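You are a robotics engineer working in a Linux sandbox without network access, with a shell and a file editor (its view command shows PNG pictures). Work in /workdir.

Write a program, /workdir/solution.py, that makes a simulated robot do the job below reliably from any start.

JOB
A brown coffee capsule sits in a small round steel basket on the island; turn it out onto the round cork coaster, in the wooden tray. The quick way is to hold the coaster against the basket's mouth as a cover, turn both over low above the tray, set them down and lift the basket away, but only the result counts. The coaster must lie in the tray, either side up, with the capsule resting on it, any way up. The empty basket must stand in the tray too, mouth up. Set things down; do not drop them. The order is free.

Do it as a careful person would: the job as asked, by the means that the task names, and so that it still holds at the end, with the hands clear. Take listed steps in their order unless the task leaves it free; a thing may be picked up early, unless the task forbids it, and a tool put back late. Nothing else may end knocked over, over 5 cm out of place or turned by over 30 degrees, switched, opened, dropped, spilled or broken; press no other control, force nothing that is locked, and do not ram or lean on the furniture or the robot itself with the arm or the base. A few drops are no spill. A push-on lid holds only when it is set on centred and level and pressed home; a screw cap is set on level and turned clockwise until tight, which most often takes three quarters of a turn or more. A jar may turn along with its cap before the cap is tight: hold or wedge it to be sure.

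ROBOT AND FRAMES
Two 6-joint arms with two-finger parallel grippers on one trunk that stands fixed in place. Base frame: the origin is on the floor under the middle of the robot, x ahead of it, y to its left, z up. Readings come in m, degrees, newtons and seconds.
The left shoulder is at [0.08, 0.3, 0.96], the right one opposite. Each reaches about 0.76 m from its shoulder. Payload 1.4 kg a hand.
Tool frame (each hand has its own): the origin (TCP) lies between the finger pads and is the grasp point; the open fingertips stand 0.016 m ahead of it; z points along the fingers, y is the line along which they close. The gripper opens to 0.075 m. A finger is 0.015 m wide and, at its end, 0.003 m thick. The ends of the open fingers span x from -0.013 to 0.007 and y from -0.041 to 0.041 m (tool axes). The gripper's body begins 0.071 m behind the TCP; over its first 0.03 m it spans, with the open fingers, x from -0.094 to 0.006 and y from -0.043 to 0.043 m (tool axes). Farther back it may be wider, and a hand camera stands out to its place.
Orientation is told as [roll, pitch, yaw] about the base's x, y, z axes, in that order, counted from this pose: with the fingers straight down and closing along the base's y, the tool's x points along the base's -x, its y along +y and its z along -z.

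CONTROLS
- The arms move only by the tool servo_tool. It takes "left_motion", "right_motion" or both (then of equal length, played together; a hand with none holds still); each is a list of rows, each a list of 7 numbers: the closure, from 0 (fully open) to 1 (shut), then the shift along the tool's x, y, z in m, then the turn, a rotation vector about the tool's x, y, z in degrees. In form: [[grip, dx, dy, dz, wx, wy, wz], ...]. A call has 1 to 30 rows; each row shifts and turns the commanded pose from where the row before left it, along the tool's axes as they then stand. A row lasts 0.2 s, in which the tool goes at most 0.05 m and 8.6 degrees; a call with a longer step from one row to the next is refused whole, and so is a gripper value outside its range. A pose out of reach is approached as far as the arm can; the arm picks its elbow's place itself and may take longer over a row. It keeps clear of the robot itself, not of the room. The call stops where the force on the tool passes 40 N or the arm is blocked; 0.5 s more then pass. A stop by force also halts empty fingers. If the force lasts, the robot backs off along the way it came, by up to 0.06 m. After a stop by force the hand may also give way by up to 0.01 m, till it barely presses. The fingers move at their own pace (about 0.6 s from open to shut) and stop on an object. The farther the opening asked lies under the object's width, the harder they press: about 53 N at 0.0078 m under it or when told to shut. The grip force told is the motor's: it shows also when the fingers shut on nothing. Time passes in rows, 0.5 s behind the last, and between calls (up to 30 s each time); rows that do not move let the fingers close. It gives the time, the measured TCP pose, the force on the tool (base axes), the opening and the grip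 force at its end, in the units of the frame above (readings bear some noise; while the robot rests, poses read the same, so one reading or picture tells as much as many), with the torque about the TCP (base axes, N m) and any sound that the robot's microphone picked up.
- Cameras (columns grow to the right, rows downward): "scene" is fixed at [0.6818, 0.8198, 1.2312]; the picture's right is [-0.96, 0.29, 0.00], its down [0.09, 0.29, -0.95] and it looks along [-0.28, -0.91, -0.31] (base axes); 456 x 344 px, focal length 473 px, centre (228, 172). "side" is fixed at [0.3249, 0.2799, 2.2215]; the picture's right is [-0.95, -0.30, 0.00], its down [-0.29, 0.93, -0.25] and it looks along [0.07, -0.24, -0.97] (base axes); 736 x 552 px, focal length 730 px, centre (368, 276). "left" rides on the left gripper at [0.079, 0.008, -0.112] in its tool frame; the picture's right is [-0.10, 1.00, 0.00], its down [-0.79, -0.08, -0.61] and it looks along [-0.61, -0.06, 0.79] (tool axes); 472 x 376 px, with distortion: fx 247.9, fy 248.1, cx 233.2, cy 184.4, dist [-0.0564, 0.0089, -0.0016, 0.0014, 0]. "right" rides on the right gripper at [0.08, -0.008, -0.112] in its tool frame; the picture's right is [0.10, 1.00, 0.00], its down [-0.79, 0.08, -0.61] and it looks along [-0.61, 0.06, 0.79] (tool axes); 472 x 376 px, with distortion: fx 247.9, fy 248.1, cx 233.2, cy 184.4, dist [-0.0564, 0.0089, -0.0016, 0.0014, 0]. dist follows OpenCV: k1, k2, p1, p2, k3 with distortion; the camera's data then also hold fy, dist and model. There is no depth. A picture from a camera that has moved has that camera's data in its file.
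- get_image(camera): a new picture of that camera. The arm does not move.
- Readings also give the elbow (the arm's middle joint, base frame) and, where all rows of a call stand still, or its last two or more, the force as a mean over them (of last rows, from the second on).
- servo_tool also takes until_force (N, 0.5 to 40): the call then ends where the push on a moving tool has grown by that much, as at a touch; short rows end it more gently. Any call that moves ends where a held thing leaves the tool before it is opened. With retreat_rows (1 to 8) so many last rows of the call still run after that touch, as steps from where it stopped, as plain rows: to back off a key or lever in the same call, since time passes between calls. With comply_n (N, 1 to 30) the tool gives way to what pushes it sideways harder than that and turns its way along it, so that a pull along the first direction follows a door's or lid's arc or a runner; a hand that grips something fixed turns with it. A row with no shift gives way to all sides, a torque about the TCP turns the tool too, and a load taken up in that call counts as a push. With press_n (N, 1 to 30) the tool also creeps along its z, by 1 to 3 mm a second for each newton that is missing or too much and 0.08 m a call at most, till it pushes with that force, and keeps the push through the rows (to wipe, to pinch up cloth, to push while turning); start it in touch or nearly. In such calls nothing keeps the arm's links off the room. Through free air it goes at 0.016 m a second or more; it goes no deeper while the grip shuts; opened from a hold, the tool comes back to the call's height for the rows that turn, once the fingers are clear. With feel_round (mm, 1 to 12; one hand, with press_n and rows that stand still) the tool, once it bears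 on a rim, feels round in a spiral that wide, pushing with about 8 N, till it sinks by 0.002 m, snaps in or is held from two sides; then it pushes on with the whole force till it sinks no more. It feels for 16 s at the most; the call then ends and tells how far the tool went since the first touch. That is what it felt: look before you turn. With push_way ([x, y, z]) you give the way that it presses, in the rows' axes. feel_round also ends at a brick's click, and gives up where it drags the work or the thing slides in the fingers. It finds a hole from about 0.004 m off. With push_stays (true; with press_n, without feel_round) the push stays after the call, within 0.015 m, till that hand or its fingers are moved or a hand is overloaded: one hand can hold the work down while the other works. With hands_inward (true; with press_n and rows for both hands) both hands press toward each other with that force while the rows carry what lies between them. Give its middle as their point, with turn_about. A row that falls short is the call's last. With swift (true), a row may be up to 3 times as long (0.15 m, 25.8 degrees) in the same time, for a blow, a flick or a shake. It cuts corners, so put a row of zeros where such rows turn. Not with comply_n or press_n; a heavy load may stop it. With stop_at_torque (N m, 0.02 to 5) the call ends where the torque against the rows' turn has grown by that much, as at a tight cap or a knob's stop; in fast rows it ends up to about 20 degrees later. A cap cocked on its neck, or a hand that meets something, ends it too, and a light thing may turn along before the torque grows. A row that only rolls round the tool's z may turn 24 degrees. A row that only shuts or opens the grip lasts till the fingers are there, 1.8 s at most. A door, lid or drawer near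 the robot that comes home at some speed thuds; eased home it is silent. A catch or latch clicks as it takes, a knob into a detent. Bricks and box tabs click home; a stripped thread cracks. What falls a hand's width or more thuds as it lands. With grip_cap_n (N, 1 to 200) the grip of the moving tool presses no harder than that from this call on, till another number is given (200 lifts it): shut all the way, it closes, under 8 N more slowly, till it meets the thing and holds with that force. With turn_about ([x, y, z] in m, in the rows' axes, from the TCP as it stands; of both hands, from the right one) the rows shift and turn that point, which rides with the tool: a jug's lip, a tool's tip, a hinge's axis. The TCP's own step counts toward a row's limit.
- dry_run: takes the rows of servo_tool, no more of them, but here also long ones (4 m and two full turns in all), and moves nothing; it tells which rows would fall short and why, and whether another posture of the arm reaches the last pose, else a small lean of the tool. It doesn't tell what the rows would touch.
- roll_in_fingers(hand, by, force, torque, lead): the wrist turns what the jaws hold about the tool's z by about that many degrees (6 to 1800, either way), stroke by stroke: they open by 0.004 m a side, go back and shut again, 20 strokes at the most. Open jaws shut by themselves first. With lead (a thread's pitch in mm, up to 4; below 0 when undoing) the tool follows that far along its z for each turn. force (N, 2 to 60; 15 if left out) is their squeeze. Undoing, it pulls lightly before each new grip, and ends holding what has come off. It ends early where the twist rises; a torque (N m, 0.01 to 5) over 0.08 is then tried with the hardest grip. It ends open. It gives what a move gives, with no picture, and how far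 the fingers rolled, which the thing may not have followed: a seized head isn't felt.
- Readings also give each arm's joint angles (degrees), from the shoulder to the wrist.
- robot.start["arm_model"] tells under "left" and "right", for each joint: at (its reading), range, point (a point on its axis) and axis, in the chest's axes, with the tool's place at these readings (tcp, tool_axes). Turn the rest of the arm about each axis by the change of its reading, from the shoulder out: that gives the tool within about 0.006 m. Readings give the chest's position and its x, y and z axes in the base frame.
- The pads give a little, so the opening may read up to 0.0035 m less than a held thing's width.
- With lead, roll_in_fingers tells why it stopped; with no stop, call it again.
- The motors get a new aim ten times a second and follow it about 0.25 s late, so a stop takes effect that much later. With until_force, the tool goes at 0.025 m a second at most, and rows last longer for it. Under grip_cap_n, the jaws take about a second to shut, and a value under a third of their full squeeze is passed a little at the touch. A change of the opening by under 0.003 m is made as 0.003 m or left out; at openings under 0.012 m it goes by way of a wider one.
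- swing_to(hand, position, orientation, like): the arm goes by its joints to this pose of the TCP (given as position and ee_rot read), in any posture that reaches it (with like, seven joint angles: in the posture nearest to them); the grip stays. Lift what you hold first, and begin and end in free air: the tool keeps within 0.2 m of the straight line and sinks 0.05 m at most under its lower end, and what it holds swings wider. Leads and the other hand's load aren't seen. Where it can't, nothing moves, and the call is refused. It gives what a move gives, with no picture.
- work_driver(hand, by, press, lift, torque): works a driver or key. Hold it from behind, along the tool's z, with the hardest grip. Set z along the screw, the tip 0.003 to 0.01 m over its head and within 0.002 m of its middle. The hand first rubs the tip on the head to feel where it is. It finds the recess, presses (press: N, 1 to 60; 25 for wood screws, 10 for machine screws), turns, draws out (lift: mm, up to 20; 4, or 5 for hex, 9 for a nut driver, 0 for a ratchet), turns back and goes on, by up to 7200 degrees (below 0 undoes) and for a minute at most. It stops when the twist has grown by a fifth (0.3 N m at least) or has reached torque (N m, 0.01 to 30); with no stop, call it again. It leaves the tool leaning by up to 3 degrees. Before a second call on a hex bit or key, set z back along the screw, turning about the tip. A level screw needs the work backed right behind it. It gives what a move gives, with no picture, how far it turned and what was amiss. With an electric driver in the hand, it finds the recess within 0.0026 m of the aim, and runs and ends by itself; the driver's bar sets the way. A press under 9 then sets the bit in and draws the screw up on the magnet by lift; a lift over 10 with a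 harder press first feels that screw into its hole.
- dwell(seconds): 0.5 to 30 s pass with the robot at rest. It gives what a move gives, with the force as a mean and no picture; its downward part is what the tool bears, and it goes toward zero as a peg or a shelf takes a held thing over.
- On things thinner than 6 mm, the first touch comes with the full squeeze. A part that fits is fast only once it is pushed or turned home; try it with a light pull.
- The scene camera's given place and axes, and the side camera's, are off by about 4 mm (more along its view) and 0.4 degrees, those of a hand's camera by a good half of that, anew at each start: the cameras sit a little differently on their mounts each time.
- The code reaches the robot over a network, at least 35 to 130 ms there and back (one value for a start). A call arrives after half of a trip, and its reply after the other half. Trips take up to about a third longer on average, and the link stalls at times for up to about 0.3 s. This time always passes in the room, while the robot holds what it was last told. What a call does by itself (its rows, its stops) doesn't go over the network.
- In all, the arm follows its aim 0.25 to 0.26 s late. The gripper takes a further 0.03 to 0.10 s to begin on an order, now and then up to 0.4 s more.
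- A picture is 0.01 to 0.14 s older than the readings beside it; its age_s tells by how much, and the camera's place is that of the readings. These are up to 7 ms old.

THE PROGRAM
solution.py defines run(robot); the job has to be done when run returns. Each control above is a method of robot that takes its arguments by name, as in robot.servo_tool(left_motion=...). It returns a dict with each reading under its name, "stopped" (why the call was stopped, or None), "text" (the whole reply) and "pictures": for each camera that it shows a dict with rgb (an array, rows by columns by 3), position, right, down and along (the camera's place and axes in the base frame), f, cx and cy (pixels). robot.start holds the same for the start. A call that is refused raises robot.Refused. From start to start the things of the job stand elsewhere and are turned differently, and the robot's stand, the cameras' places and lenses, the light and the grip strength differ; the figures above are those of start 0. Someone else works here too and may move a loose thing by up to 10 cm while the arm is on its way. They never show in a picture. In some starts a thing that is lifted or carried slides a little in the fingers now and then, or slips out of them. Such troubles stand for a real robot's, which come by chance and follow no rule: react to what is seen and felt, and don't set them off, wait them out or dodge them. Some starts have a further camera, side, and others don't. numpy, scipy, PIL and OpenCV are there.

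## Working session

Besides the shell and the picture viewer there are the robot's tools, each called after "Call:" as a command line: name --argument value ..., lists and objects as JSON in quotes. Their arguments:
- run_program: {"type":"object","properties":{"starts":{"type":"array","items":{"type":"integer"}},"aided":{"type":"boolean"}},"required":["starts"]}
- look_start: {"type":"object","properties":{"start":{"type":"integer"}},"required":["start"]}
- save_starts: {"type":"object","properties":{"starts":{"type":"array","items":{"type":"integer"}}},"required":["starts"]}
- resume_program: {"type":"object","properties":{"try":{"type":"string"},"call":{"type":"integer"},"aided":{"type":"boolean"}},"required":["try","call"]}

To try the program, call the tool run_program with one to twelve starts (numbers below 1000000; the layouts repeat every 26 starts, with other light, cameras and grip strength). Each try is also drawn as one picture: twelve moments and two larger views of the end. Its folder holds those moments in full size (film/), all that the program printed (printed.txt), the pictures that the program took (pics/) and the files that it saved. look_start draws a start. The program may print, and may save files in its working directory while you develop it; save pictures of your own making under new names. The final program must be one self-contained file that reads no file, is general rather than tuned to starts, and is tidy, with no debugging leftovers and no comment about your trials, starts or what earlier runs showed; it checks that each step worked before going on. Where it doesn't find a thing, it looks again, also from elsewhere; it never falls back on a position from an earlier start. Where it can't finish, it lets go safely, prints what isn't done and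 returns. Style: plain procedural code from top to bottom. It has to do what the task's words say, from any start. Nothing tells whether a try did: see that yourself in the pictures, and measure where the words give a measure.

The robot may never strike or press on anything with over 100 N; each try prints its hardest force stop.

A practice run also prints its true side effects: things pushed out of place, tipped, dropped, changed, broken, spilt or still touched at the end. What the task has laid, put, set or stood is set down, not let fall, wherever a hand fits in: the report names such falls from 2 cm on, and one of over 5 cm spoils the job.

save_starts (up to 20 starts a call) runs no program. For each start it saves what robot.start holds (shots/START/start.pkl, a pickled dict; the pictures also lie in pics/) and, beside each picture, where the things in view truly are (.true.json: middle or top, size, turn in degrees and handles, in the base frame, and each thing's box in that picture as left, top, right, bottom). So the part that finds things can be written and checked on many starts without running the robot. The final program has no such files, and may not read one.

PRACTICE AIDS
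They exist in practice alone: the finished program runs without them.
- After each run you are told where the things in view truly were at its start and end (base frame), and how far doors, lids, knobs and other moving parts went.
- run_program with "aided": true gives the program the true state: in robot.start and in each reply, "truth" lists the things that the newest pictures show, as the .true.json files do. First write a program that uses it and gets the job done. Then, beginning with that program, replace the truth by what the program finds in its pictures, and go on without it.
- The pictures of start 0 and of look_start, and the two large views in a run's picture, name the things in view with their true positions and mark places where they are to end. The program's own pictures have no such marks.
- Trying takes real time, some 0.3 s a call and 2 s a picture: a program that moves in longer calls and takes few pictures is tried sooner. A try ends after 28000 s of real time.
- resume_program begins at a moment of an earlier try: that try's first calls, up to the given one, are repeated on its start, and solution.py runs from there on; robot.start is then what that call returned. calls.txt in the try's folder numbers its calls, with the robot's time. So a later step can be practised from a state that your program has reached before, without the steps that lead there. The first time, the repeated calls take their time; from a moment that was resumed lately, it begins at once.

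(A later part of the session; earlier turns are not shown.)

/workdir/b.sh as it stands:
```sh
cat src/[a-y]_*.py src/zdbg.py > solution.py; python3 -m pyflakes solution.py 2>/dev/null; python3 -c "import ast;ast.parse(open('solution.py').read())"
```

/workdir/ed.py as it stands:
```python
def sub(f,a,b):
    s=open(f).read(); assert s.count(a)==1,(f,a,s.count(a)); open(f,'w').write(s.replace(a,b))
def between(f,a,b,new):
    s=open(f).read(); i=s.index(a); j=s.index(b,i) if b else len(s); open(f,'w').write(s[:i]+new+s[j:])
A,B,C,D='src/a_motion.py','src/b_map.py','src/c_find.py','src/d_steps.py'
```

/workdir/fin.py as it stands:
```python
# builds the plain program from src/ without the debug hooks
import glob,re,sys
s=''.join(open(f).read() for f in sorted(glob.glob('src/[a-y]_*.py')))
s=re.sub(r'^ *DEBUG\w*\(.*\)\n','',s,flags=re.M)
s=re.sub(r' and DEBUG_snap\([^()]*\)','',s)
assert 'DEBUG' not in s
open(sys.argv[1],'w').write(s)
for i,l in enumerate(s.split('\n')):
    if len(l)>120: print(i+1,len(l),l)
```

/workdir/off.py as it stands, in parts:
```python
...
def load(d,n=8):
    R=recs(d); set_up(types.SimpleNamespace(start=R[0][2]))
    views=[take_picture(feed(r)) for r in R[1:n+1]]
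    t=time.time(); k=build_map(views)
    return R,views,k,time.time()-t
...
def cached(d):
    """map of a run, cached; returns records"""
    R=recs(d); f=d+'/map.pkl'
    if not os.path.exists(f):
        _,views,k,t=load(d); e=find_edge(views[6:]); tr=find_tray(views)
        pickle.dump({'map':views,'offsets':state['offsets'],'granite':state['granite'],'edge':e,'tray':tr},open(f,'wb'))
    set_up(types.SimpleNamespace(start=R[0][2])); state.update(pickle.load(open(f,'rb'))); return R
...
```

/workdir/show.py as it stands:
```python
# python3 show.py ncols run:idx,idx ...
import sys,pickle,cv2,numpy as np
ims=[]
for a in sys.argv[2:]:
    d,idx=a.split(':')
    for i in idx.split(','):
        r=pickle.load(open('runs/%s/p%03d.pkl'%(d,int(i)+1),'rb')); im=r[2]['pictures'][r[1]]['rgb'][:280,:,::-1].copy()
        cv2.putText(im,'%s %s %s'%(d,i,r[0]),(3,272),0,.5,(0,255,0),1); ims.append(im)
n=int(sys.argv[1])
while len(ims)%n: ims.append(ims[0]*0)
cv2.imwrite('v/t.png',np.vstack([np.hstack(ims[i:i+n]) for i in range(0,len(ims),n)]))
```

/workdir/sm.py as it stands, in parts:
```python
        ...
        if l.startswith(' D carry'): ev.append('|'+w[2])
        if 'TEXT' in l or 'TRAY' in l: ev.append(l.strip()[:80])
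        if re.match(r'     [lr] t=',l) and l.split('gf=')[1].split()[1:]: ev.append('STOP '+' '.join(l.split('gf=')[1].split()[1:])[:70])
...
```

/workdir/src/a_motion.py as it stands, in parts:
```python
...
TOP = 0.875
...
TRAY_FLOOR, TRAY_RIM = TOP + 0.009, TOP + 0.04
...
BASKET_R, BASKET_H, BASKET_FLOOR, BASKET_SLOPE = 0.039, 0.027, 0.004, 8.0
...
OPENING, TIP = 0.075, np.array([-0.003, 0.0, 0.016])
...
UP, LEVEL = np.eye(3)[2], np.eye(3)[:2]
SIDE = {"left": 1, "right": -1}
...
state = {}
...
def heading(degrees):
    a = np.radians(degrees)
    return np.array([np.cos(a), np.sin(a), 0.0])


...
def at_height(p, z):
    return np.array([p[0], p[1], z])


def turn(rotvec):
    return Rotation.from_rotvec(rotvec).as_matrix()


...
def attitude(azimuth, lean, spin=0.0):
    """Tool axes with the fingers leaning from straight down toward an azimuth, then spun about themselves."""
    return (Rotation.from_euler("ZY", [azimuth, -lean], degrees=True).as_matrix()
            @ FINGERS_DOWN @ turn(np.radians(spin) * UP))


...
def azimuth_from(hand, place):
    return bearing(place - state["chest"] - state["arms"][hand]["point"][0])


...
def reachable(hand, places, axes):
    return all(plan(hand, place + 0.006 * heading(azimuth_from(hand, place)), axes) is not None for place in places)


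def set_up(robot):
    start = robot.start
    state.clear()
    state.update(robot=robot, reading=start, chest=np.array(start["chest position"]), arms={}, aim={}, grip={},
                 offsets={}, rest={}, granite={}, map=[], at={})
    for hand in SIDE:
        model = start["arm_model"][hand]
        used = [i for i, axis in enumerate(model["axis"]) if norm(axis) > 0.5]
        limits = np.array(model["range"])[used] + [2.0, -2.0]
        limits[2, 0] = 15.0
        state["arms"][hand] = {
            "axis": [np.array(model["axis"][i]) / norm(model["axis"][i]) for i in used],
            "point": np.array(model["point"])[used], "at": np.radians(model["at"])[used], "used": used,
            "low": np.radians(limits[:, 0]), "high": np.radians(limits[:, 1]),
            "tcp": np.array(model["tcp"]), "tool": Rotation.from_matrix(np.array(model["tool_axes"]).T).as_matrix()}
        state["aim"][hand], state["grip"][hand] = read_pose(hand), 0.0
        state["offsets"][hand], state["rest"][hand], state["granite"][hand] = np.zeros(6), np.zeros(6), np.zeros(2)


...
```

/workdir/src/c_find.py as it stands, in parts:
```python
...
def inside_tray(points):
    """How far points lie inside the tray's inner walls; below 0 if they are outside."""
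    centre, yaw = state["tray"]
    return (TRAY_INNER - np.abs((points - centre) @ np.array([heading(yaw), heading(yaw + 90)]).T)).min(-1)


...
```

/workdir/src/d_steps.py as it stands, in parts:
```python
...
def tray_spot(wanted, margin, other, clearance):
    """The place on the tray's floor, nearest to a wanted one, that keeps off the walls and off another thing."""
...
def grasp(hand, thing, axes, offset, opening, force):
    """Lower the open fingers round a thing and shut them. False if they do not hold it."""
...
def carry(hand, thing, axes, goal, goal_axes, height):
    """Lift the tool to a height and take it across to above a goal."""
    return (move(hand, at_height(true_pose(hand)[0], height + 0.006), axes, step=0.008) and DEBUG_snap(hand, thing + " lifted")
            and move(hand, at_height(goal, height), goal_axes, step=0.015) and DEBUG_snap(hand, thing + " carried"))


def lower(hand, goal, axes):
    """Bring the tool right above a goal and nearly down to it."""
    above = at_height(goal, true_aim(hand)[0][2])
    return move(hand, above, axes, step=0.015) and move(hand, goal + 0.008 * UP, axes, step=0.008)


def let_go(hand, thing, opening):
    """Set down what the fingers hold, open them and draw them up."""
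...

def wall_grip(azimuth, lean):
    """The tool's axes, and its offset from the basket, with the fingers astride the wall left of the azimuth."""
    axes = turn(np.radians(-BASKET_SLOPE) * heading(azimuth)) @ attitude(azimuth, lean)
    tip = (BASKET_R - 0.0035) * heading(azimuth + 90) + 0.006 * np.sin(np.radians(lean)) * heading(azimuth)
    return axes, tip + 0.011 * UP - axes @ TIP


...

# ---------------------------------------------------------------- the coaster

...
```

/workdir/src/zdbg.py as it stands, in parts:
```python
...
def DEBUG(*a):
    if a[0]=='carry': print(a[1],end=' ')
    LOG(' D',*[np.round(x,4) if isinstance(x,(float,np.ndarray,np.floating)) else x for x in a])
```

View /workdir/runs/019_start606/film.png

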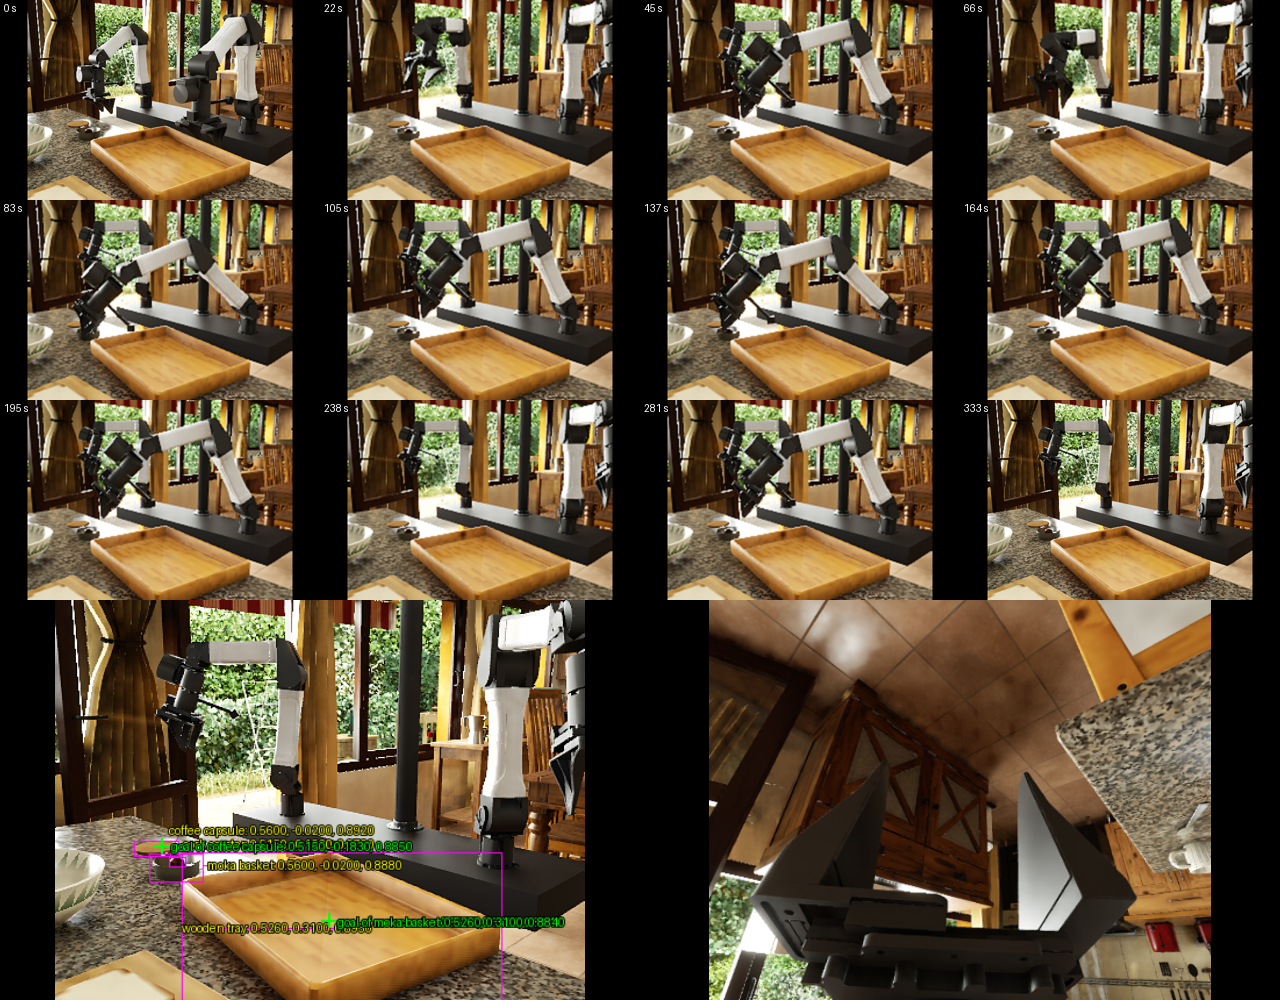

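View /workdir/runs/019_start1212/film.png

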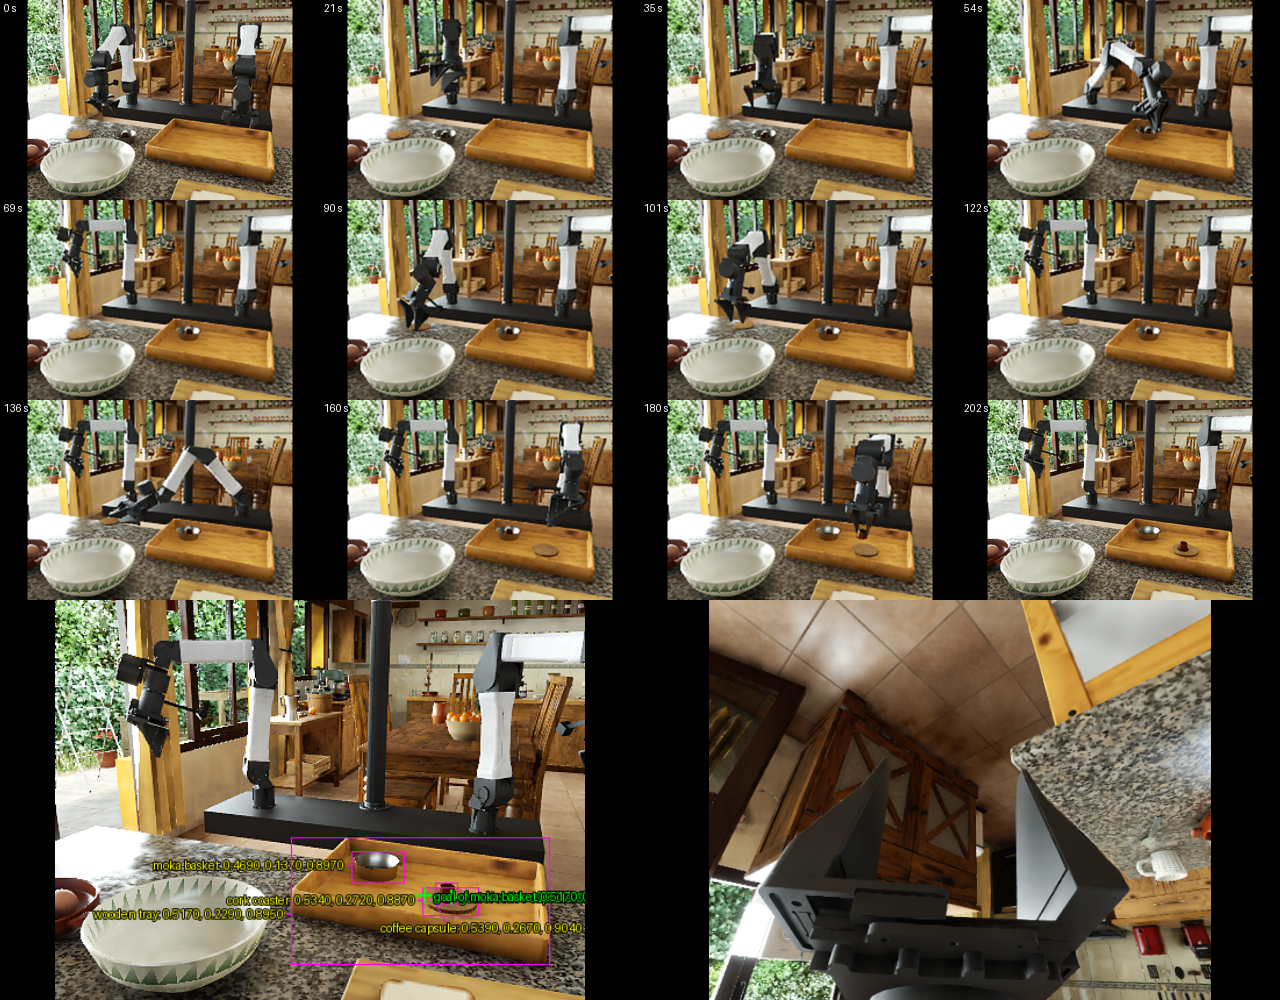

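```bash
cd /workdir; cp solution.py final_019.py; cut -c1-170 runs/019_start606/calls.txt | sed -n 20,75p; ls runs/019_start606/pics | head -50 | tr '\n' ' '
```

```text
20 28.6 s servo_tool
21 36.6 s servo_tool
22 36.7 s get_image
23 41.4 s servo_tool
24 45.4 s servo_tool
25 45.5 s get_image
26 47.5 s servo_tool
27 47.6 s get_image
28 48.8 s servo_tool
29 49.6 s servo_tool
30 50.4 s servo_tool
31 51.8 s servo_tool
32 52.9 s servo_tool
33 53.6 s servo_tool
34 54.5 s servo_tool
35 55.3 s servo_tool
36 56.9 s servo_tool
37 61.4 s servo_tool
38 65.7 s servo_tool
39 65.8 s get_image
40 70.5 s servo_tool
41 71.7 s servo_tool
42 75.7 s servo_tool
43 75.8 s get_image
44 77.9 s servo_tool
45 78.0 s get_image
46 79.2 s servo_tool
47 80.0 s servo_tool
48 81.4 s servo_tool
49 82.4 s servo_tool
50 83.2 s servo_tool
51 84.0 s servo_tool
52 84.8 s servo_tool
53 86.4 s servo_tool
54 91.0 s servo_tool
55 95.3 s servo_tool
56 95.4 s get_image
57 100.1 s servo_tool
58 101.3 s servo_tool
59 105.4 s servo_tool
60 105.5 s get_image
61 107.5 s servo_tool
62 107.7 s get_image
63 109.1 s servo_tool
64 109.9 s servo_tool
65 111.3 s servo_tool
66 112.3 s servo_tool
67 113.1 s servo_tool
68 113.9 s servo_tool
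69 114.8 s servo_tool
70 116.3 s servo_tool
71 120.9 s servo_tool
72 125.2 s servo_tool
73 125.4 s get_image
74 130.1 s servo_tool
75 131.3 s servo_tool
000_left.json 000_left.png 000_right.json 000_right.png 000_scene.json 000_scene.png 000_side.json 000_side.png 004_left.json 004_left.png 007_left.json 007_left.png 009_left.json 009_left.png 011_left.json 011_left.png 015_right.json 015_right.png 017_right.json 017_right.png 020_right.json 020_right.png 022_right.json 022_right.png 027_right.json 027_right.png 031_left.json 031_left.png 033_left.json 033_left.png 048_right.json 048_right.png 053_left.json 053_left.png 056_left.json 056_left.png 069_right.json 069_right.png 074_left.json 074_left.png 077_left.json 077_left.png 090_right.json 090_right.png 095_left.json 095_left.png 098_left.json 098_left.png 110_right.json 110_right.png 
```

```bash
cd /workdir; sh b.sh
```

```text
(no output)
```

Call:
run_program --starts '[606]' --aided true

```text
start 606: the program ran to its end; ended at 339 s after 203 calls; force stops 0; side effects: none; picture: runs/020_start606/film.png
truly, at the start (base frame, m): cork coaster middle [0.515, -0.183, 0.878], turned 5.0 degrees; wooden tray top [0.526, 0.31, 0.884], turned -100.0 degrees; coffee capsule middle [0.56, -0.02, 0.892], turned -90.0 degrees; moka basket middle [0.56, -0.02, 0.888], turned -90.0 degrees; wooden tray middle [0.526, 0.31, 0.895], turned -100.0 degrees
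truly, at the end (base frame, m): cork coaster middle [0.515, -0.183, 0.878], turned 5.0 degrees; wooden tray top [0.526, 0.31, 0.884], turned -100.0 degrees; coffee capsule middle [0.56, -0.02, 0.892], turned -90.0 degrees; moka basket middle [0.56, -0.02, 0.888], turned -90.0 degrees; wooden tray middle [0.526, 0.31, 0.895], turned -100.0 degrees
basket basket basket basket basket basket basket basket basket basket Not done: the basket was not seen to stand in the tray.
Not done: the coaster was not seen to lie in the tray.
Not done: the capsule was not seen to rest on the coaster.
```

```bash
cd /workdir; grep -v -e ' -9.0' -e 'basket fits' runs/020_start606/log.txt | sed -n '22,75p' | cut -c1-150; python3 show.py 3 020_start606:10,11,12
```

```text
 D edge 0.1009 0.4195 -0.012
 D tray [0.525 0.32  0.905] 0.6825 -9
 D basket island [ 0.568  -0.014   0.8885] 1.1042
 D coaster island [ 0.52  -0.176  0.882] 0.9653 0.7631
     r t=36.8 p=[ 0.5307 -0.0309  0.9802] lag=[-3.3 -0.9  2. ] w=0.075 gf=0.1 
  PIC 9 right 
 D look 616 [-0.3 -0.7 -2.1 -0.2  0.3 -0. ]
 D basket island [ 0.5724 -0.0115  0.8885] 1.1457
FOUND basket [ 0.5652 -0.0125  0.875 ] true [0.56, -0.02, 0.888] yaw -90.0 tilt 0
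 D carry basket
     r t=41.6 p=[ 0.2413 -0.5224  1.0396] lag=[ 1.2 -2.2 -0. ] w=0.075 gf=0.0 
     l t=45.9 p=[0.5232 0.0495 0.9822] lag=[-1.4  3.5  1.8] w=0.075 gf=0.1 
  PIC 10 left 
 D look 509 [ 1.   4.9 -2.4  0.4  0.1  0.2]
 D basket island [0.5612 0.0055 0.8885] 0.8734
 D still basket [0.0007 0.002  0.    ]
FOUND basket [ 0.5659 -0.0105  0.875 ] true [0.56, -0.02, 0.888] yaw -90.0 tilt 0
     l t=47.9 p=[0.5863 0.0243 0.932 ] lag=[0.8 2.4 4. ] w=0.0236 gf=0.1 
  PIC 11 left 
 D look 241 [ 1.6  5.8 -3.   0.4  0.1  0.2]
 D basket island [0.5739 0.0015 0.8885] 0.6803
 D still basket [-0.     -0.0002  0.    ]
FOUND basket [ 0.5658 -0.0107  0.875 ] true [0.56, -0.02, 0.888] yaw -90.0 tilt 0
     l t=49.2 p=[0.5874 0.0225 0.932 ] lag=[2.5 2.4 7.2] w=0.0236 gf=0.1 
     l t=50.0 p=[0.5859 0.0224 0.9248] lag=[2.6 2.9 3.2] w=0.0236 gf=0.0 
     l t=50.8 p=[0.5853 0.0213 0.9245] lag=[2.4 2.3 0.3] w=0.0236 gf=0.0 
     l t=52.4 p=[0.5869 0.0219 0.9042] lag=[1.5 0.2 9.2] w=0.0236 gf=0.1 
     l t=53.4 p=[0.5874 0.0222 0.9048] lag=[ 3.2  0.6 17.1] w=0.0236 gf=0.1 
     l t=54.2 p=[0.5875 0.0217 0.9056] lag=[ 5.   0.5 22.5] w=0.0236 gf=0.0 
     l t=55.2 p=[0.5871 0.0208 0.9075] lag=[ 6.2 -0.5 24.4] w=0.0236 gf=0.0 
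  PIC 12 left basket down
SNAP basket down w 0.0236 true [0.56, -0.02, 0.888] yaw -90.0 tilt 0
     l t=56.2 p=[0.5873 0.0212 0.9073] lag=[ 6.4 -0.1 24.2] w=0.0236 gf=0.0 
     l t=57.8 p=[0.5822 0.0234 0.9745] lag=[2.1 1.8 4.6] w=0.0236 gf=0.1 
     l t=62.3 p=[0.2438 0.5221 1.0392] lag=[ 3.8  2.  -0.7] w=0.0236 gf=0.1 
     r t=66.6 p=[ 0.5307 -0.0308  0.9809] lag=[-2.9 -1.5  2.7] w=0.075 gf=0.0 
  PIC 13 right 
 D look 593 [-0.2 -1.4 -1.8 -0.3  0.2 -0.1]
 D basket island [ 0.5718 -0.0107  0.8885] 1.1048
FOUND basket [ 0.5652 -0.0123  0.875 ] true [0.56, -0.02, 0.888] yaw -90.0 tilt 0
 D carry basket
     r t=71.3 p=[ 0.2425 -0.5229  1.0397] lag=[ 2.4 -2.8  0.1] w=0.075 gf=0.0 
     l t=72.5 p=[0.2425 0.5216 1.0392] lag=[ 2.5  1.5 -0.7] w=0.075 gf=0.0 
     l t=76.5 p=[0.5247 0.0494 0.9821] lag=[0.1 3.2 1.7] w=0.075 gf=0.1 
  PIC 14 left 
 D look 491 [ 1.3  5.4 -2.3  0.3  0.   0.2]
 D basket island [0.5612 0.0057 0.8885] 0.8504
 D still basket [0.0008 0.0015 0.    ]
FOUND basket [ 0.566  -0.0108  0.875 ] true [0.56, -0.02, 0.888] yaw -90.0 tilt 0
     l t=78.8 p=[0.587  0.0252 0.9313] lag=[1.4 3.6 3.3] w=0.0244 gf=0.0 
  PIC 15 left 
 D look 270 [ 1.2  6.9 -3.4  0.4  0.1  0.3]
 D basket island [0.574  0.0032 0.8885] 0.6512
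 D still basket [-0.0003  0.0005  0.    ]
```

View /workdir/v/t.png

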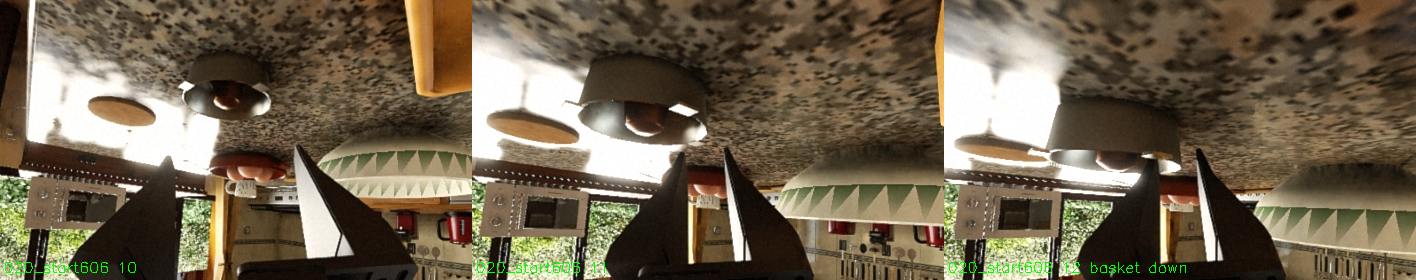

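```bash
cd /workdir; cat > t30.py <<'E'
exec(open('off.py').read())
import json
R=cached('runs/020_start606')
def grip(hand,azimuth,lean,side):
    axes = turn(np.radians(-side*BASKET_SLOPE) * heading(azimuth)) @ attitude(azimuth, lean)
    tip = (BASKET_R - 0.0035) * heading(azimuth + side*90) + 0.006 * np.sin(np.radians(lean)) * heading(azimuth)
    return axes, tip + 0.011 * UP - axes @ TIP
def cam(p,g):
    c=p+g[1]+g[0]@[.079,0,-.112]; return '(up %3.0f out %4.0f)'%((c[2]-TRAY_RIM)*1e3,(-inside_tray(c)-.015)*1e3)
def report(name,foot):
    spot=tray_spot(np.array([0.0, -0.4, 0.0]), 0.068, "coaster", 0.12); s='%s %s'%(name,foot[:2].round(2))
    for hand,side in(('right',1),('left',1),('left',-1)):
        for lean in range(10,61,5):
            g=grip(hand,-SIDE[hand]*45,lean,side),grip(hand,azimuth_from(hand,spot),lean,side)
            if all(reachable(hand,[p+o+z*UP for z in(-.01,.07)],a) for p,(a,o) in zip((foot,spot),g)): break
        s+=' | %s%+d %d %s %s'%(hand[0],side,lean,cam(foot,g[0]),cam(spot,g[1]))
    print(s)
state['at']={'coaster':None}
report('606',np.array([.566,-.011,TOP]))
for h in SIDE: state['offsets'][h]*=0
for s in range(26):
    T=json.load(open(glob.glob('shots/%d/pics/*scene.true.json'%s)[0])); T=T if isinstance(T,list) else T.get('things',T)
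    T={t['name']:t for t in T if 'centre' in t}
    state['tray']=(at_height(T['wooden tray']['centre'],TOP),T['wooden tray']['yaw']+90); report('%3d'%s,at_height(T['moka basket']['centre'],TOP))
E
python3 t30.py
```

```text
606 [ 0.57 -0.01] | r+1 55 (up -23 out  239) (up -14 out   27) | l+1 45 (up   3 out   25) (up  12 out   60) | l-1 35 (up  28 out   96) (up  37 out   53)
  0 [ 0.56 -0.12] | r+1 35 (up  28 out  204) (up  37 out   46) | l+1 55 (up -23 out    9) (up -14 out   32) | l-1 50 (up -10 out   61) (up  -1 out   65)
  1 [ 0.51 -0.02] | r+1 50 (up -10 out  211) (up  -1 out   39) | l+1 35 (up  28 out   14) (up  37 out   29) | l-1 30 (up  40 out   75) (up  49 out   53)
  2 [ 0.51 -0.02] | r+1 50 (up -10 out  216) (up  -1 out   36) | l+1 35 (up  28 out   12) (up  37 out   38) | l-1 30 (up  40 out   79) (up  49 out   54)
  3 [ 0.51 -0.07] | r+1 45 (up   3 out  214) (up  12 out   40) | l+1 40 (up  16 out   11) (up  25 out   34) | l-1 35 (up  28 out   74) (up  37 out   59)
  4 [ 0.51 -0.02] | r+1 45 (up   3 out  188) (up  12 out   44) | l+1 35 (up  28 out   -6) (up  37 out   25) | l-1 30 (up  40 out   54) (up  49 out   55)
  5 [ 0.51 -0.07] | r+1 35 (up  28 out  208) (up  37 out   17) | l+1 40 (up  16 out    6) (up  25 out   44) | l-1 35 (up  28 out   78) (up  37 out   57)
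  6 [ 0.46 -0.07] | r+1 25 (up  52 out  153) (up  61 out    9) | l+1 30 (up  40 out  -36) (up  49 out   20) | l-1 30 (up  40 out   39) (up  49 out   52)
  7 [ 0.56 -0.02] | r+1 45 (up   3 out  160) (up  12 out   38) | l+1 45 (up   3 out  -46) (up  12 out   42) | l-1 35 (up  28 out   21) (up  37 out   59)
  8 [ 0.56 -0.02] | r+1 55 (up -23 out  239) (up -14 out   29) | l+1 45 (up   3 out   24) (up  12 out   58) | l-1 35 (up  28 out   96) (up  37 out   52)
  9 [ 0.51 -0.12] | r+1 35 (up  28 out  206) (up  37 out   42) | l+1 45 (up   3 out   10) (up  12 out   27) | l-1 45 (up   3 out   66) (up  12 out   62)
 10 [ 0.51 -0.07] | r+1 35 (up  28 out  196) (up  37 out   17) | l+1 40 (up  16 out   -5) (up  25 out   32) | l-1 35 (up  28 out   65) (up  37 out   51)
 11 [ 0.46 -0.07] | r+1 35 (up  28 out  226) (up  37 out   20) | l+1 30 (up  40 out   29) (up  49 out   29) | l-1 30 (up  40 out   99) (up  49 out   56)
 12 [ 0.51 -0.07] | r+1 45 (up   3 out  214) (up  12 out   40) | l+1 40 (up  16 out   11) (up  25 out   34) | l-1 35 (up  28 out   74) (up  37 out   59)
 13 [ 0.46 -0.12] | r+1 30 (up  40 out  201) (up  49 out   36) | l+1 35 (up  28 out   12) (up  37 out   14) | l-1 35 (up  28 out   74) (up  37 out   56)
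 14 [ 0.51 -0.07] | r+1 45 (up   3 out  214) (up  12 out   40) | l+1 40 (up  16 out   11) (up  25 out   34) | l-1 35 (up  28 out   74) (up  37 out   59)
 15 [ 0.46 -0.02] | r+1 35 (up  28 out  165) (up  37 out   31) | l+1 25 (up  52 out  -23) (up  61 out   12) | l-1 20 (up  62 out   49) (up  71 out   45)
 16 [ 0.56 -0.07] | r+1 40 (up  16 out  191) (up  25 out   39) | l+1 50 (up -10 out  -11) (up  -1 out   36) | l-1 45 (up   3 out   47) (up  12 out   62)
 17 [ 0.51 -0.07] | r+1 45 (up   3 out  214) (up  12 out   40) | l+1 40 (up  16 out   11) (up  25 out   34) | l-1 35 (up  28 out   74) (up  37 out   59)
 18 [ 0.51 -0.07] | r+1 35 (up  28 out  156) (up  37 out   50) | l+1 40 (up  16 out  -31) (up  25 out   14) | l-1 35 (up  28 out   25) (up  37 out   56)
 19 [ 0.46 -0.07] | r+1 30 (up  40 out  168) (up  49 out   31) | l+1 30 (up  40 out  -19) (up  49 out   11) | l-1 30 (up  40 out   46) (up  49 out   52)
 20 [ 0.51 -0.12] | r+1 35 (up  28 out  206) (up  37 out   42) | l+1 45 (up   3 out   10) (up  12 out   27) | l-1 45 (up   3 out   66) (up  12 out   62)
 21 [ 0.51 -0.07] | r+1 35 (up  28 out  178) (up  37 out   38) | l+1 40 (up  16 out  -17) (up  25 out   26) | l-1 35 (up  28 out   46) (up  37 out   58)
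 22 [ 0.51 -0.07] | r+1 45 (up   3 out  244) (up  12 out   21) | l+1 40 (up  16 out   35) (up  25 out   44) | l-1 35 (up  28 out  105) (up  37 out   57)
 23 [ 0.51 -0.07] | r+1 40 (up  16 out  201) (up  25 out   49) | l+1 40 (up  16 out   13) (up  25 out   18) | l-1 35 (up  28 out   67) (up  37 out   56)
 24 [ 0.51 -0.07] | r+1 40 (up  16 out  223) (up  25 out   34) | l+1 40 (up  16 out   21) (up  25 out   38) | l-1 35 (up  28 out   86) (up  37 out   61)
 25 [ 0.51 -0.12] | r+1 35 (up  28 out  206) (up  37 out   42) | l+1 45 (up   3 out   10) (up  12 out   27) | l-1 45 (up   3 out   66) (up  12 out   62)
```

```bash
cd /workdir; python3 - <<'E'
exec(open('ed.py').read())
between(D,'def wall_grip','# ---------------------------------------------------------------- the coaster','''def wall_grip(hand, azimuth, lean):
    """The tool's axes, and its offset from the basket, with the fingers astride the wall on the other hand's side."""
    axes = turn(np.radians(SIDE[hand] * BASKET_SLOPE) * heading(azimuth)) @ attitude(azimuth, lean)
    wall = (BASKET_R - 0.0035) * heading(azimuth - SIDE[hand] * 90)
    return axes, wall + 0.006 * np.sin(np.radians(lean)) * heading(azimuth) + 0.011 * UP - axes @ TIP


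def plan_basket(foot):
    """The hand, a spot in the tray, and the grips for taking the basket between two lugs and for setting it there.

    The hand that leans least keeps its camera best off the tray; one that keeps missing gives way to the other."""
    choices = [(hand, margin, lean) for lean in range(10, 46, 5) for hand, margin in (("right", 0.068), ("left", 0.08))]
    for hand, margin, lean in sorted(choices, key=lambda choice: state["misses"][choice[0]] // 2):
        spot = tray_spot(np.array([0.0, -0.4, 0.0]), margin, "coaster", 0.12)
        grips = wall_grip(hand, -SIDE[hand] * 40, lean), wall_grip(hand, azimuth_from(hand, spot), lean)
        if all(reachable(hand, [place + offset + z * UP for z in (-0.01, 0.07)], axes)
               for place, (axes, offset) in zip((foot, spot), grips)):
            return hand, spot, grips
    return None


def carry_basket():
    """Set the basket, with the capsule in it, into the tray's nearest corner."""
    way = plan_basket(state["at"]["basket"])
    if way is None:
        return
    hand, spot, ((axes, offset), (goal_axes, goal_offset)) = way
    DEBUG("basket by", hand, np.degrees(np.arccos(-axes[2, 2])))
    if not grasp(hand, "basket", axes, offset, 0.024, 200):
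        state["misses"][hand] += 1
    elif carry(hand, "basket", axes, spot + goal_offset, goal_axes, TRAY_RIM + 0.016 + offset[2]):
        lower(hand, spot + goal_offset, goal_axes)
    let_go(hand, "basket", 0.024)
    state["at"]["capsule"] = state["at"]["basket"]


''')
sub(A,'granite={}, map=[], at={})','granite={}, map=[], at={}, misses=dict.fromkeys(SIDE, 0))')
E
sed -i "s/        if 'TEXT' in l or/        if l.startswith(' D basket by'): ev.append('%s %.0f'%(w[3],float(w[4])))\n        if 'TEXT' in l or/" sm.py; sh b.sh
```

```text
(no output)
```

Call:
run_program --starts '[606,59,56,67,63,74,53,76]' --aided true

```text
start 606: the program ran to its end; ended at 204 s after 161 calls; force stops 0; side effects: none; picture: runs/021_start606/film.png
truly, at the start (base frame, m): cork coaster middle [0.515, -0.183, 0.878], turned 5.0 degrees; wooden tray top [0.526, 0.31, 0.884], turned -100.0 degrees; coffee capsule middle [0.56, -0.02, 0.892], turned -90.0 degrees; moka basket middle [0.56, -0.02, 0.888], turned -90.0 degrees; wooden tray middle [0.526, 0.31, 0.895], turned -100.0 degrees
truly, at the end (base frame, m): cork coaster middle [0.543, 0.353, 0.887], turned 45.0 degrees; wooden tray top [0.526, 0.31, 0.884], turned -100.0 degrees; coffee capsule middle [0.553, 0.352, 0.904], turned -33.0 degrees; moka basket middle [0.47, 0.231, 0.897], turned -52.0 degrees; wooden tray middle [0.526, 0.31, 0.895], turned -100.0 degrees
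basket coaster capsule

start 59: the program ran to its end; ended at 184 s after 160 calls; force stops 0; side effects: none; picture: runs/021_start59/film.png
truly, at the start (base frame, m): cork coaster middle [0.477, -0.194, 0.878], turned -58.0 degrees; wooden tray top [0.529, 0.242, 0.884], turned -93.0 degrees; coffee capsule middle [0.56, -0.02, 0.892], turned -90.0 degrees; moka basket middle [0.56, -0.02, 0.888], turned -90.0 degrees; wooden tray middle [0.529, 0.242, 0.895], turned -93.0 degrees
truly, at the end (base frame, m): cork coaster middle [0.544, 0.284, 0.887], turned -28.0 degrees; wooden tray top [0.529, 0.242, 0.884], turned -94.0 degrees; coffee capsule middle [0.555, 0.283, 0.904], turned -39.0 degrees; moka basket middle [0.486, 0.161, 0.897], turned -57.0 degrees; wooden tray middle [0.529, 0.242, 0.895], turned -94.0 degrees
basket coaster capsule

start 56: the program ran to its end; ended at 229 s after 195 calls; force stops 0; side effects: none; picture: runs/021_start56/film.png
truly, at the start (base frame, m): cork coaster middle [0.518, -0.184, 0.878], turned -140.0 degrees; wooden tray top [0.48, 0.287, 0.884], turned -84.0 degrees; coffee capsule middle [0.51, -0.02, 0.892], turned -90.0 degrees; moka basket middle [0.51, -0.02, 0.888], turned -90.0 degrees; wooden tray middle [0.48, 0.287, 0.895], turned -84.0 degrees; egg middle [0.733, -0.217, 0.9], turned 167.0 degrees; egg middle [0.745, -0.273, 0.9], turned 157.0 degrees
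truly, at the end (base frame, m): cork coaster middle [0.49, 0.331, 0.887], turned -94.0 degrees; wooden tray top [0.48, 0.287, 0.884], turned -84.0 degrees; coffee capsule middle [0.495, 0.332, 0.904], turned -27.0 degrees; moka basket middle [0.439, 0.203, 0.897], turned -45.0 degrees; wooden tray middle [0.48, 0.287, 0.895], turned -84.0 degrees
basket coaster capsule

start 67: the program ran to its end; ended at 182 s after 156 calls; force stops 0; side effects: none; picture: runs/021_start67/film.png
truly, at the start (base frame, m): cork coaster middle [0.392, -0.191, 0.878], turned 46.0 degrees; wooden tray top [0.425, 0.26, 0.884], turned -89.0 degrees; coffee capsule middle [0.46, -0.02, 0.892], turned -90.0 degrees; moka basket middle [0.46, -0.02, 0.888], turned -90.0 degrees; wooden tray middle [0.425, 0.26, 0.895], turned -89.0 degrees; teaspoon middle [0.68, -0.4, 0.877], turned -21.0 degrees; egg middle [0.695, -0.273, 0.9], turned 157.0 degrees; egg middle [0.683, -0.217, 0.9], turned 167.0 degrees; earthenware dish middle [0.7, -0.24, 0.891], turned 85.0 degrees
truly, at the end (base frame, m): cork coaster middle [0.449, 0.302, 0.887], turned 80.0 degrees; wooden tray top [0.425, 0.26, 0.884], turned -89.0 degrees; coffee capsule middle [0.457, 0.3, 0.904], turned -38.0 degrees; moka basket middle [0.382, 0.176, 0.897], turned -62.0 degrees; wooden tray middle [0.425, 0.26, 0.895], turned -89.0 degrees
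basket coaster capsule

start 63: the program ran to its end; ended at 205 s after 162 calls; force stops 0; side effects: none; picture: runs/021_start63/film.png
truly, at the start (base frame, m): cork coaster middle [0.454, -0.22, 0.878], turned -161.0 degrees; wooden tray top [0.427, 0.263, 0.884], turned 85.0 degrees; coffee capsule middle [0.46, -0.07, 0.892], turned -90.0 degrees; moka basket middle [0.46, -0.07, 0.888], turned -90.0 degrees; wooden tray middle [0.427, 0.263, 0.895], turned 85.0 degrees; egg middle [0.683, -0.267, 0.9], turned 167.0 degrees; earthenware dish middle [0.7, -0.29, 0.891], turned 85.0 degrees
truly, at the end (base frame, m): cork coaster middle [0.448, 0.307, 0.887], turned -124.0 degrees; wooden tray top [0.427, 0.263, 0.884], turned 85.0 degrees; coffee capsule middle [0.454, 0.31, 0.904], turned -39.0 degrees; moka basket middle [0.382, 0.184, 0.897], turned -61.0 degrees; wooden tray middle [0.427, 0.263, 0.895], turned 85.0 degrees
basket coaster capsule

start 74: the program ran to its end; ended at 221 s after 185 calls; force stops 0; side effects: none; picture: runs/021_start74/film.png
truly, at the start (base frame, m): cork coaster middle [0.547, -0.254, 0.878], turned -157.0 degrees; wooden tray top [0.489, 0.27, 0.884], turned 83.0 degrees; coffee capsule middle [0.51, -0.07, 0.892], turned -90.0 degrees; moka basket middle [0.51, -0.07, 0.888], turned -90.0 degrees; wooden tray middle [0.489, 0.27, 0.895], turned 83.0 degrees; egg middle [0.733, -0.267, 0.9], turned 167.0 degrees; egg middle [0.745, -0.323, 0.9], turned 157.0 degrees; earthenware dish middle [0.75, -0.29, 0.891], turned 85.0 degrees
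truly, at the end (base frame, m): cork coaster middle [0.512, 0.317, 0.887], turned -121.0 degrees; wooden tray top [0.489, 0.27, 0.884], turned 83.0 degrees; coffee capsule middle [0.518, 0.315, 0.904], turned -33.0 degrees; moka basket middle [0.437, 0.194, 0.897], turned -56.0 degrees; wooden tray middle [0.489, 0.27, 0.895], turned 83.0 degrees
basket coaster capsule

start 53: the program ran to its end; ended at 189 s after 161 calls; force stops 0; side effects: none; picture: runs/021_start53/film.png
truly, at the start (base frame, m): cork coaster middle [0.466, -0.143, 0.878], turned 127.0 degrees; wooden tray top [0.475, 0.305, 0.884], turned -85.0 degrees; coffee capsule middle [0.51, -0.02, 0.892], turned -90.0 degrees; moka basket middle [0.51, -0.02, 0.888], turned -90.0 degrees; wooden tray middle [0.475, 0.305, 0.895], turned -85.0 degrees; egg middle [0.733, -0.217, 0.9], turned 167.0 degrees; earthenware dish middle [0.75, -0.24, 0.891], turned 85.0 degrees
truly, at the end (base frame, m): cork coaster middle [0.492, 0.349, 0.887], turned 169.0 degrees; wooden tray top [0.475, 0.305, 0.884], turned -85.0 degrees; coffee capsule middle [0.499, 0.347, 0.904], turned -26.0 degrees; moka basket middle [0.434, 0.222, 0.897], turned -47.0 degrees; wooden tray middle [0.475, 0.305, 0.895], turned -85.0 degrees
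basket coaster capsule

start 76: the program ran to its end; ended at 218 s after 190 calls; force stops 0; side effects: none; picture: runs/021_start76/film.png
truly, at the start (base frame, m): cork coaster middle [0.559, -0.223, 0.878], turned -101.0 degrees; wooden tray top [0.482, 0.259, 0.884], turned -92.0 degrees; coffee capsule middle [0.51, -0.07, 0.892], turned -90.0 degrees; moka basket middle [0.51, -0.07, 0.888], turned -90.0 degrees; wooden tray middle [0.482, 0.259, 0.895], turned -92.0 degrees; egg middle [0.733, -0.267, 0.9], turned 167.0 degrees; egg middle [0.745, -0.323, 0.9], turned 157.0 degrees; earthenware dish middle [0.75, -0.29, 0.891], turned 85.0 degrees
truly, at the end (base frame, m): cork coaster middle [0.493, 0.298, 0.887], turned -67.0 degrees; wooden tray top [0.482, 0.259, 0.884], turned -92.0 degrees; coffee capsule middle [0.499, 0.297, 0.904], turned 27.0 degrees; moka basket middle [0.432, 0.179, 0.897], turned -45.0 degrees; wooden tray middle [0.482, 0.259, 0.895], turned -92.0 degrees
basket coaster capsule
```

```bash
cd /workdir && python3 sm.py '021_*' | tail -80; python3 fin.py solution.py; wc -l solution.py
```

```text
021_start53 |basket; left 31; grip w5.2 d8; |coaster; pull 18 5 0; sight 0.35; sight 0.66; x11; grip w6.0 d5; |capsule; grip w24.8 d0
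021_start56 |basket; left 31; grip w4.0 d10; |coaster; MOVED coaster [-0.047  0.085]; pull 19 -0; pull 19 4 -0; sight 0.53; sight 0.78; x11; grip w6.1 d5; |capsule; grip w25.6 d0
021_start59 |basket; left 41; grip w6.5 d6; |coaster; pull 24 5 1; sight 0.52; sight 0.75; x10; grip w6.1 d5; |capsule; grip w25.5 d0
021_start606 |basket; left 41; grip w7.0 d3; |coaster; pull 19 3 -0; sight 0.52; sight 0.81; x10; grip w6.8 d4; |capsule; grip w27.2 d1
021_start63 |basket; left 31; grip w6.3 d7; |coaster; pull 13 2 -3; sight 0.62; sight 0.82; x12; grip w6.7 d6; |capsule; grip w26.0 d2
021_start67 |basket; left 21; grip w5.8 d5; |coaster; pull 21 4 0; sight 0.42; sight 0.64; x11; grip w6.1 d7; |capsule; grip w25.3 d1
021_start74 |basket; left 36; grip w6.4 d6; |coaster; pull 17 3 1; pull 21 4 1; sight 0.58; sight 0.84; x11; grip w6.1 d7; |capsule; grip w26.4 d0
021_start76 |basket; left 36; grip w3.6 d11; |coaster; MOVED coaster [-0.015 -0.076]; pull 18 4 0; pull 19 2 0; sight 0.67; sight 0.82; x12; grip w5.9 d6; |capsule; grip w25.1 d1
1063 solution.py
```

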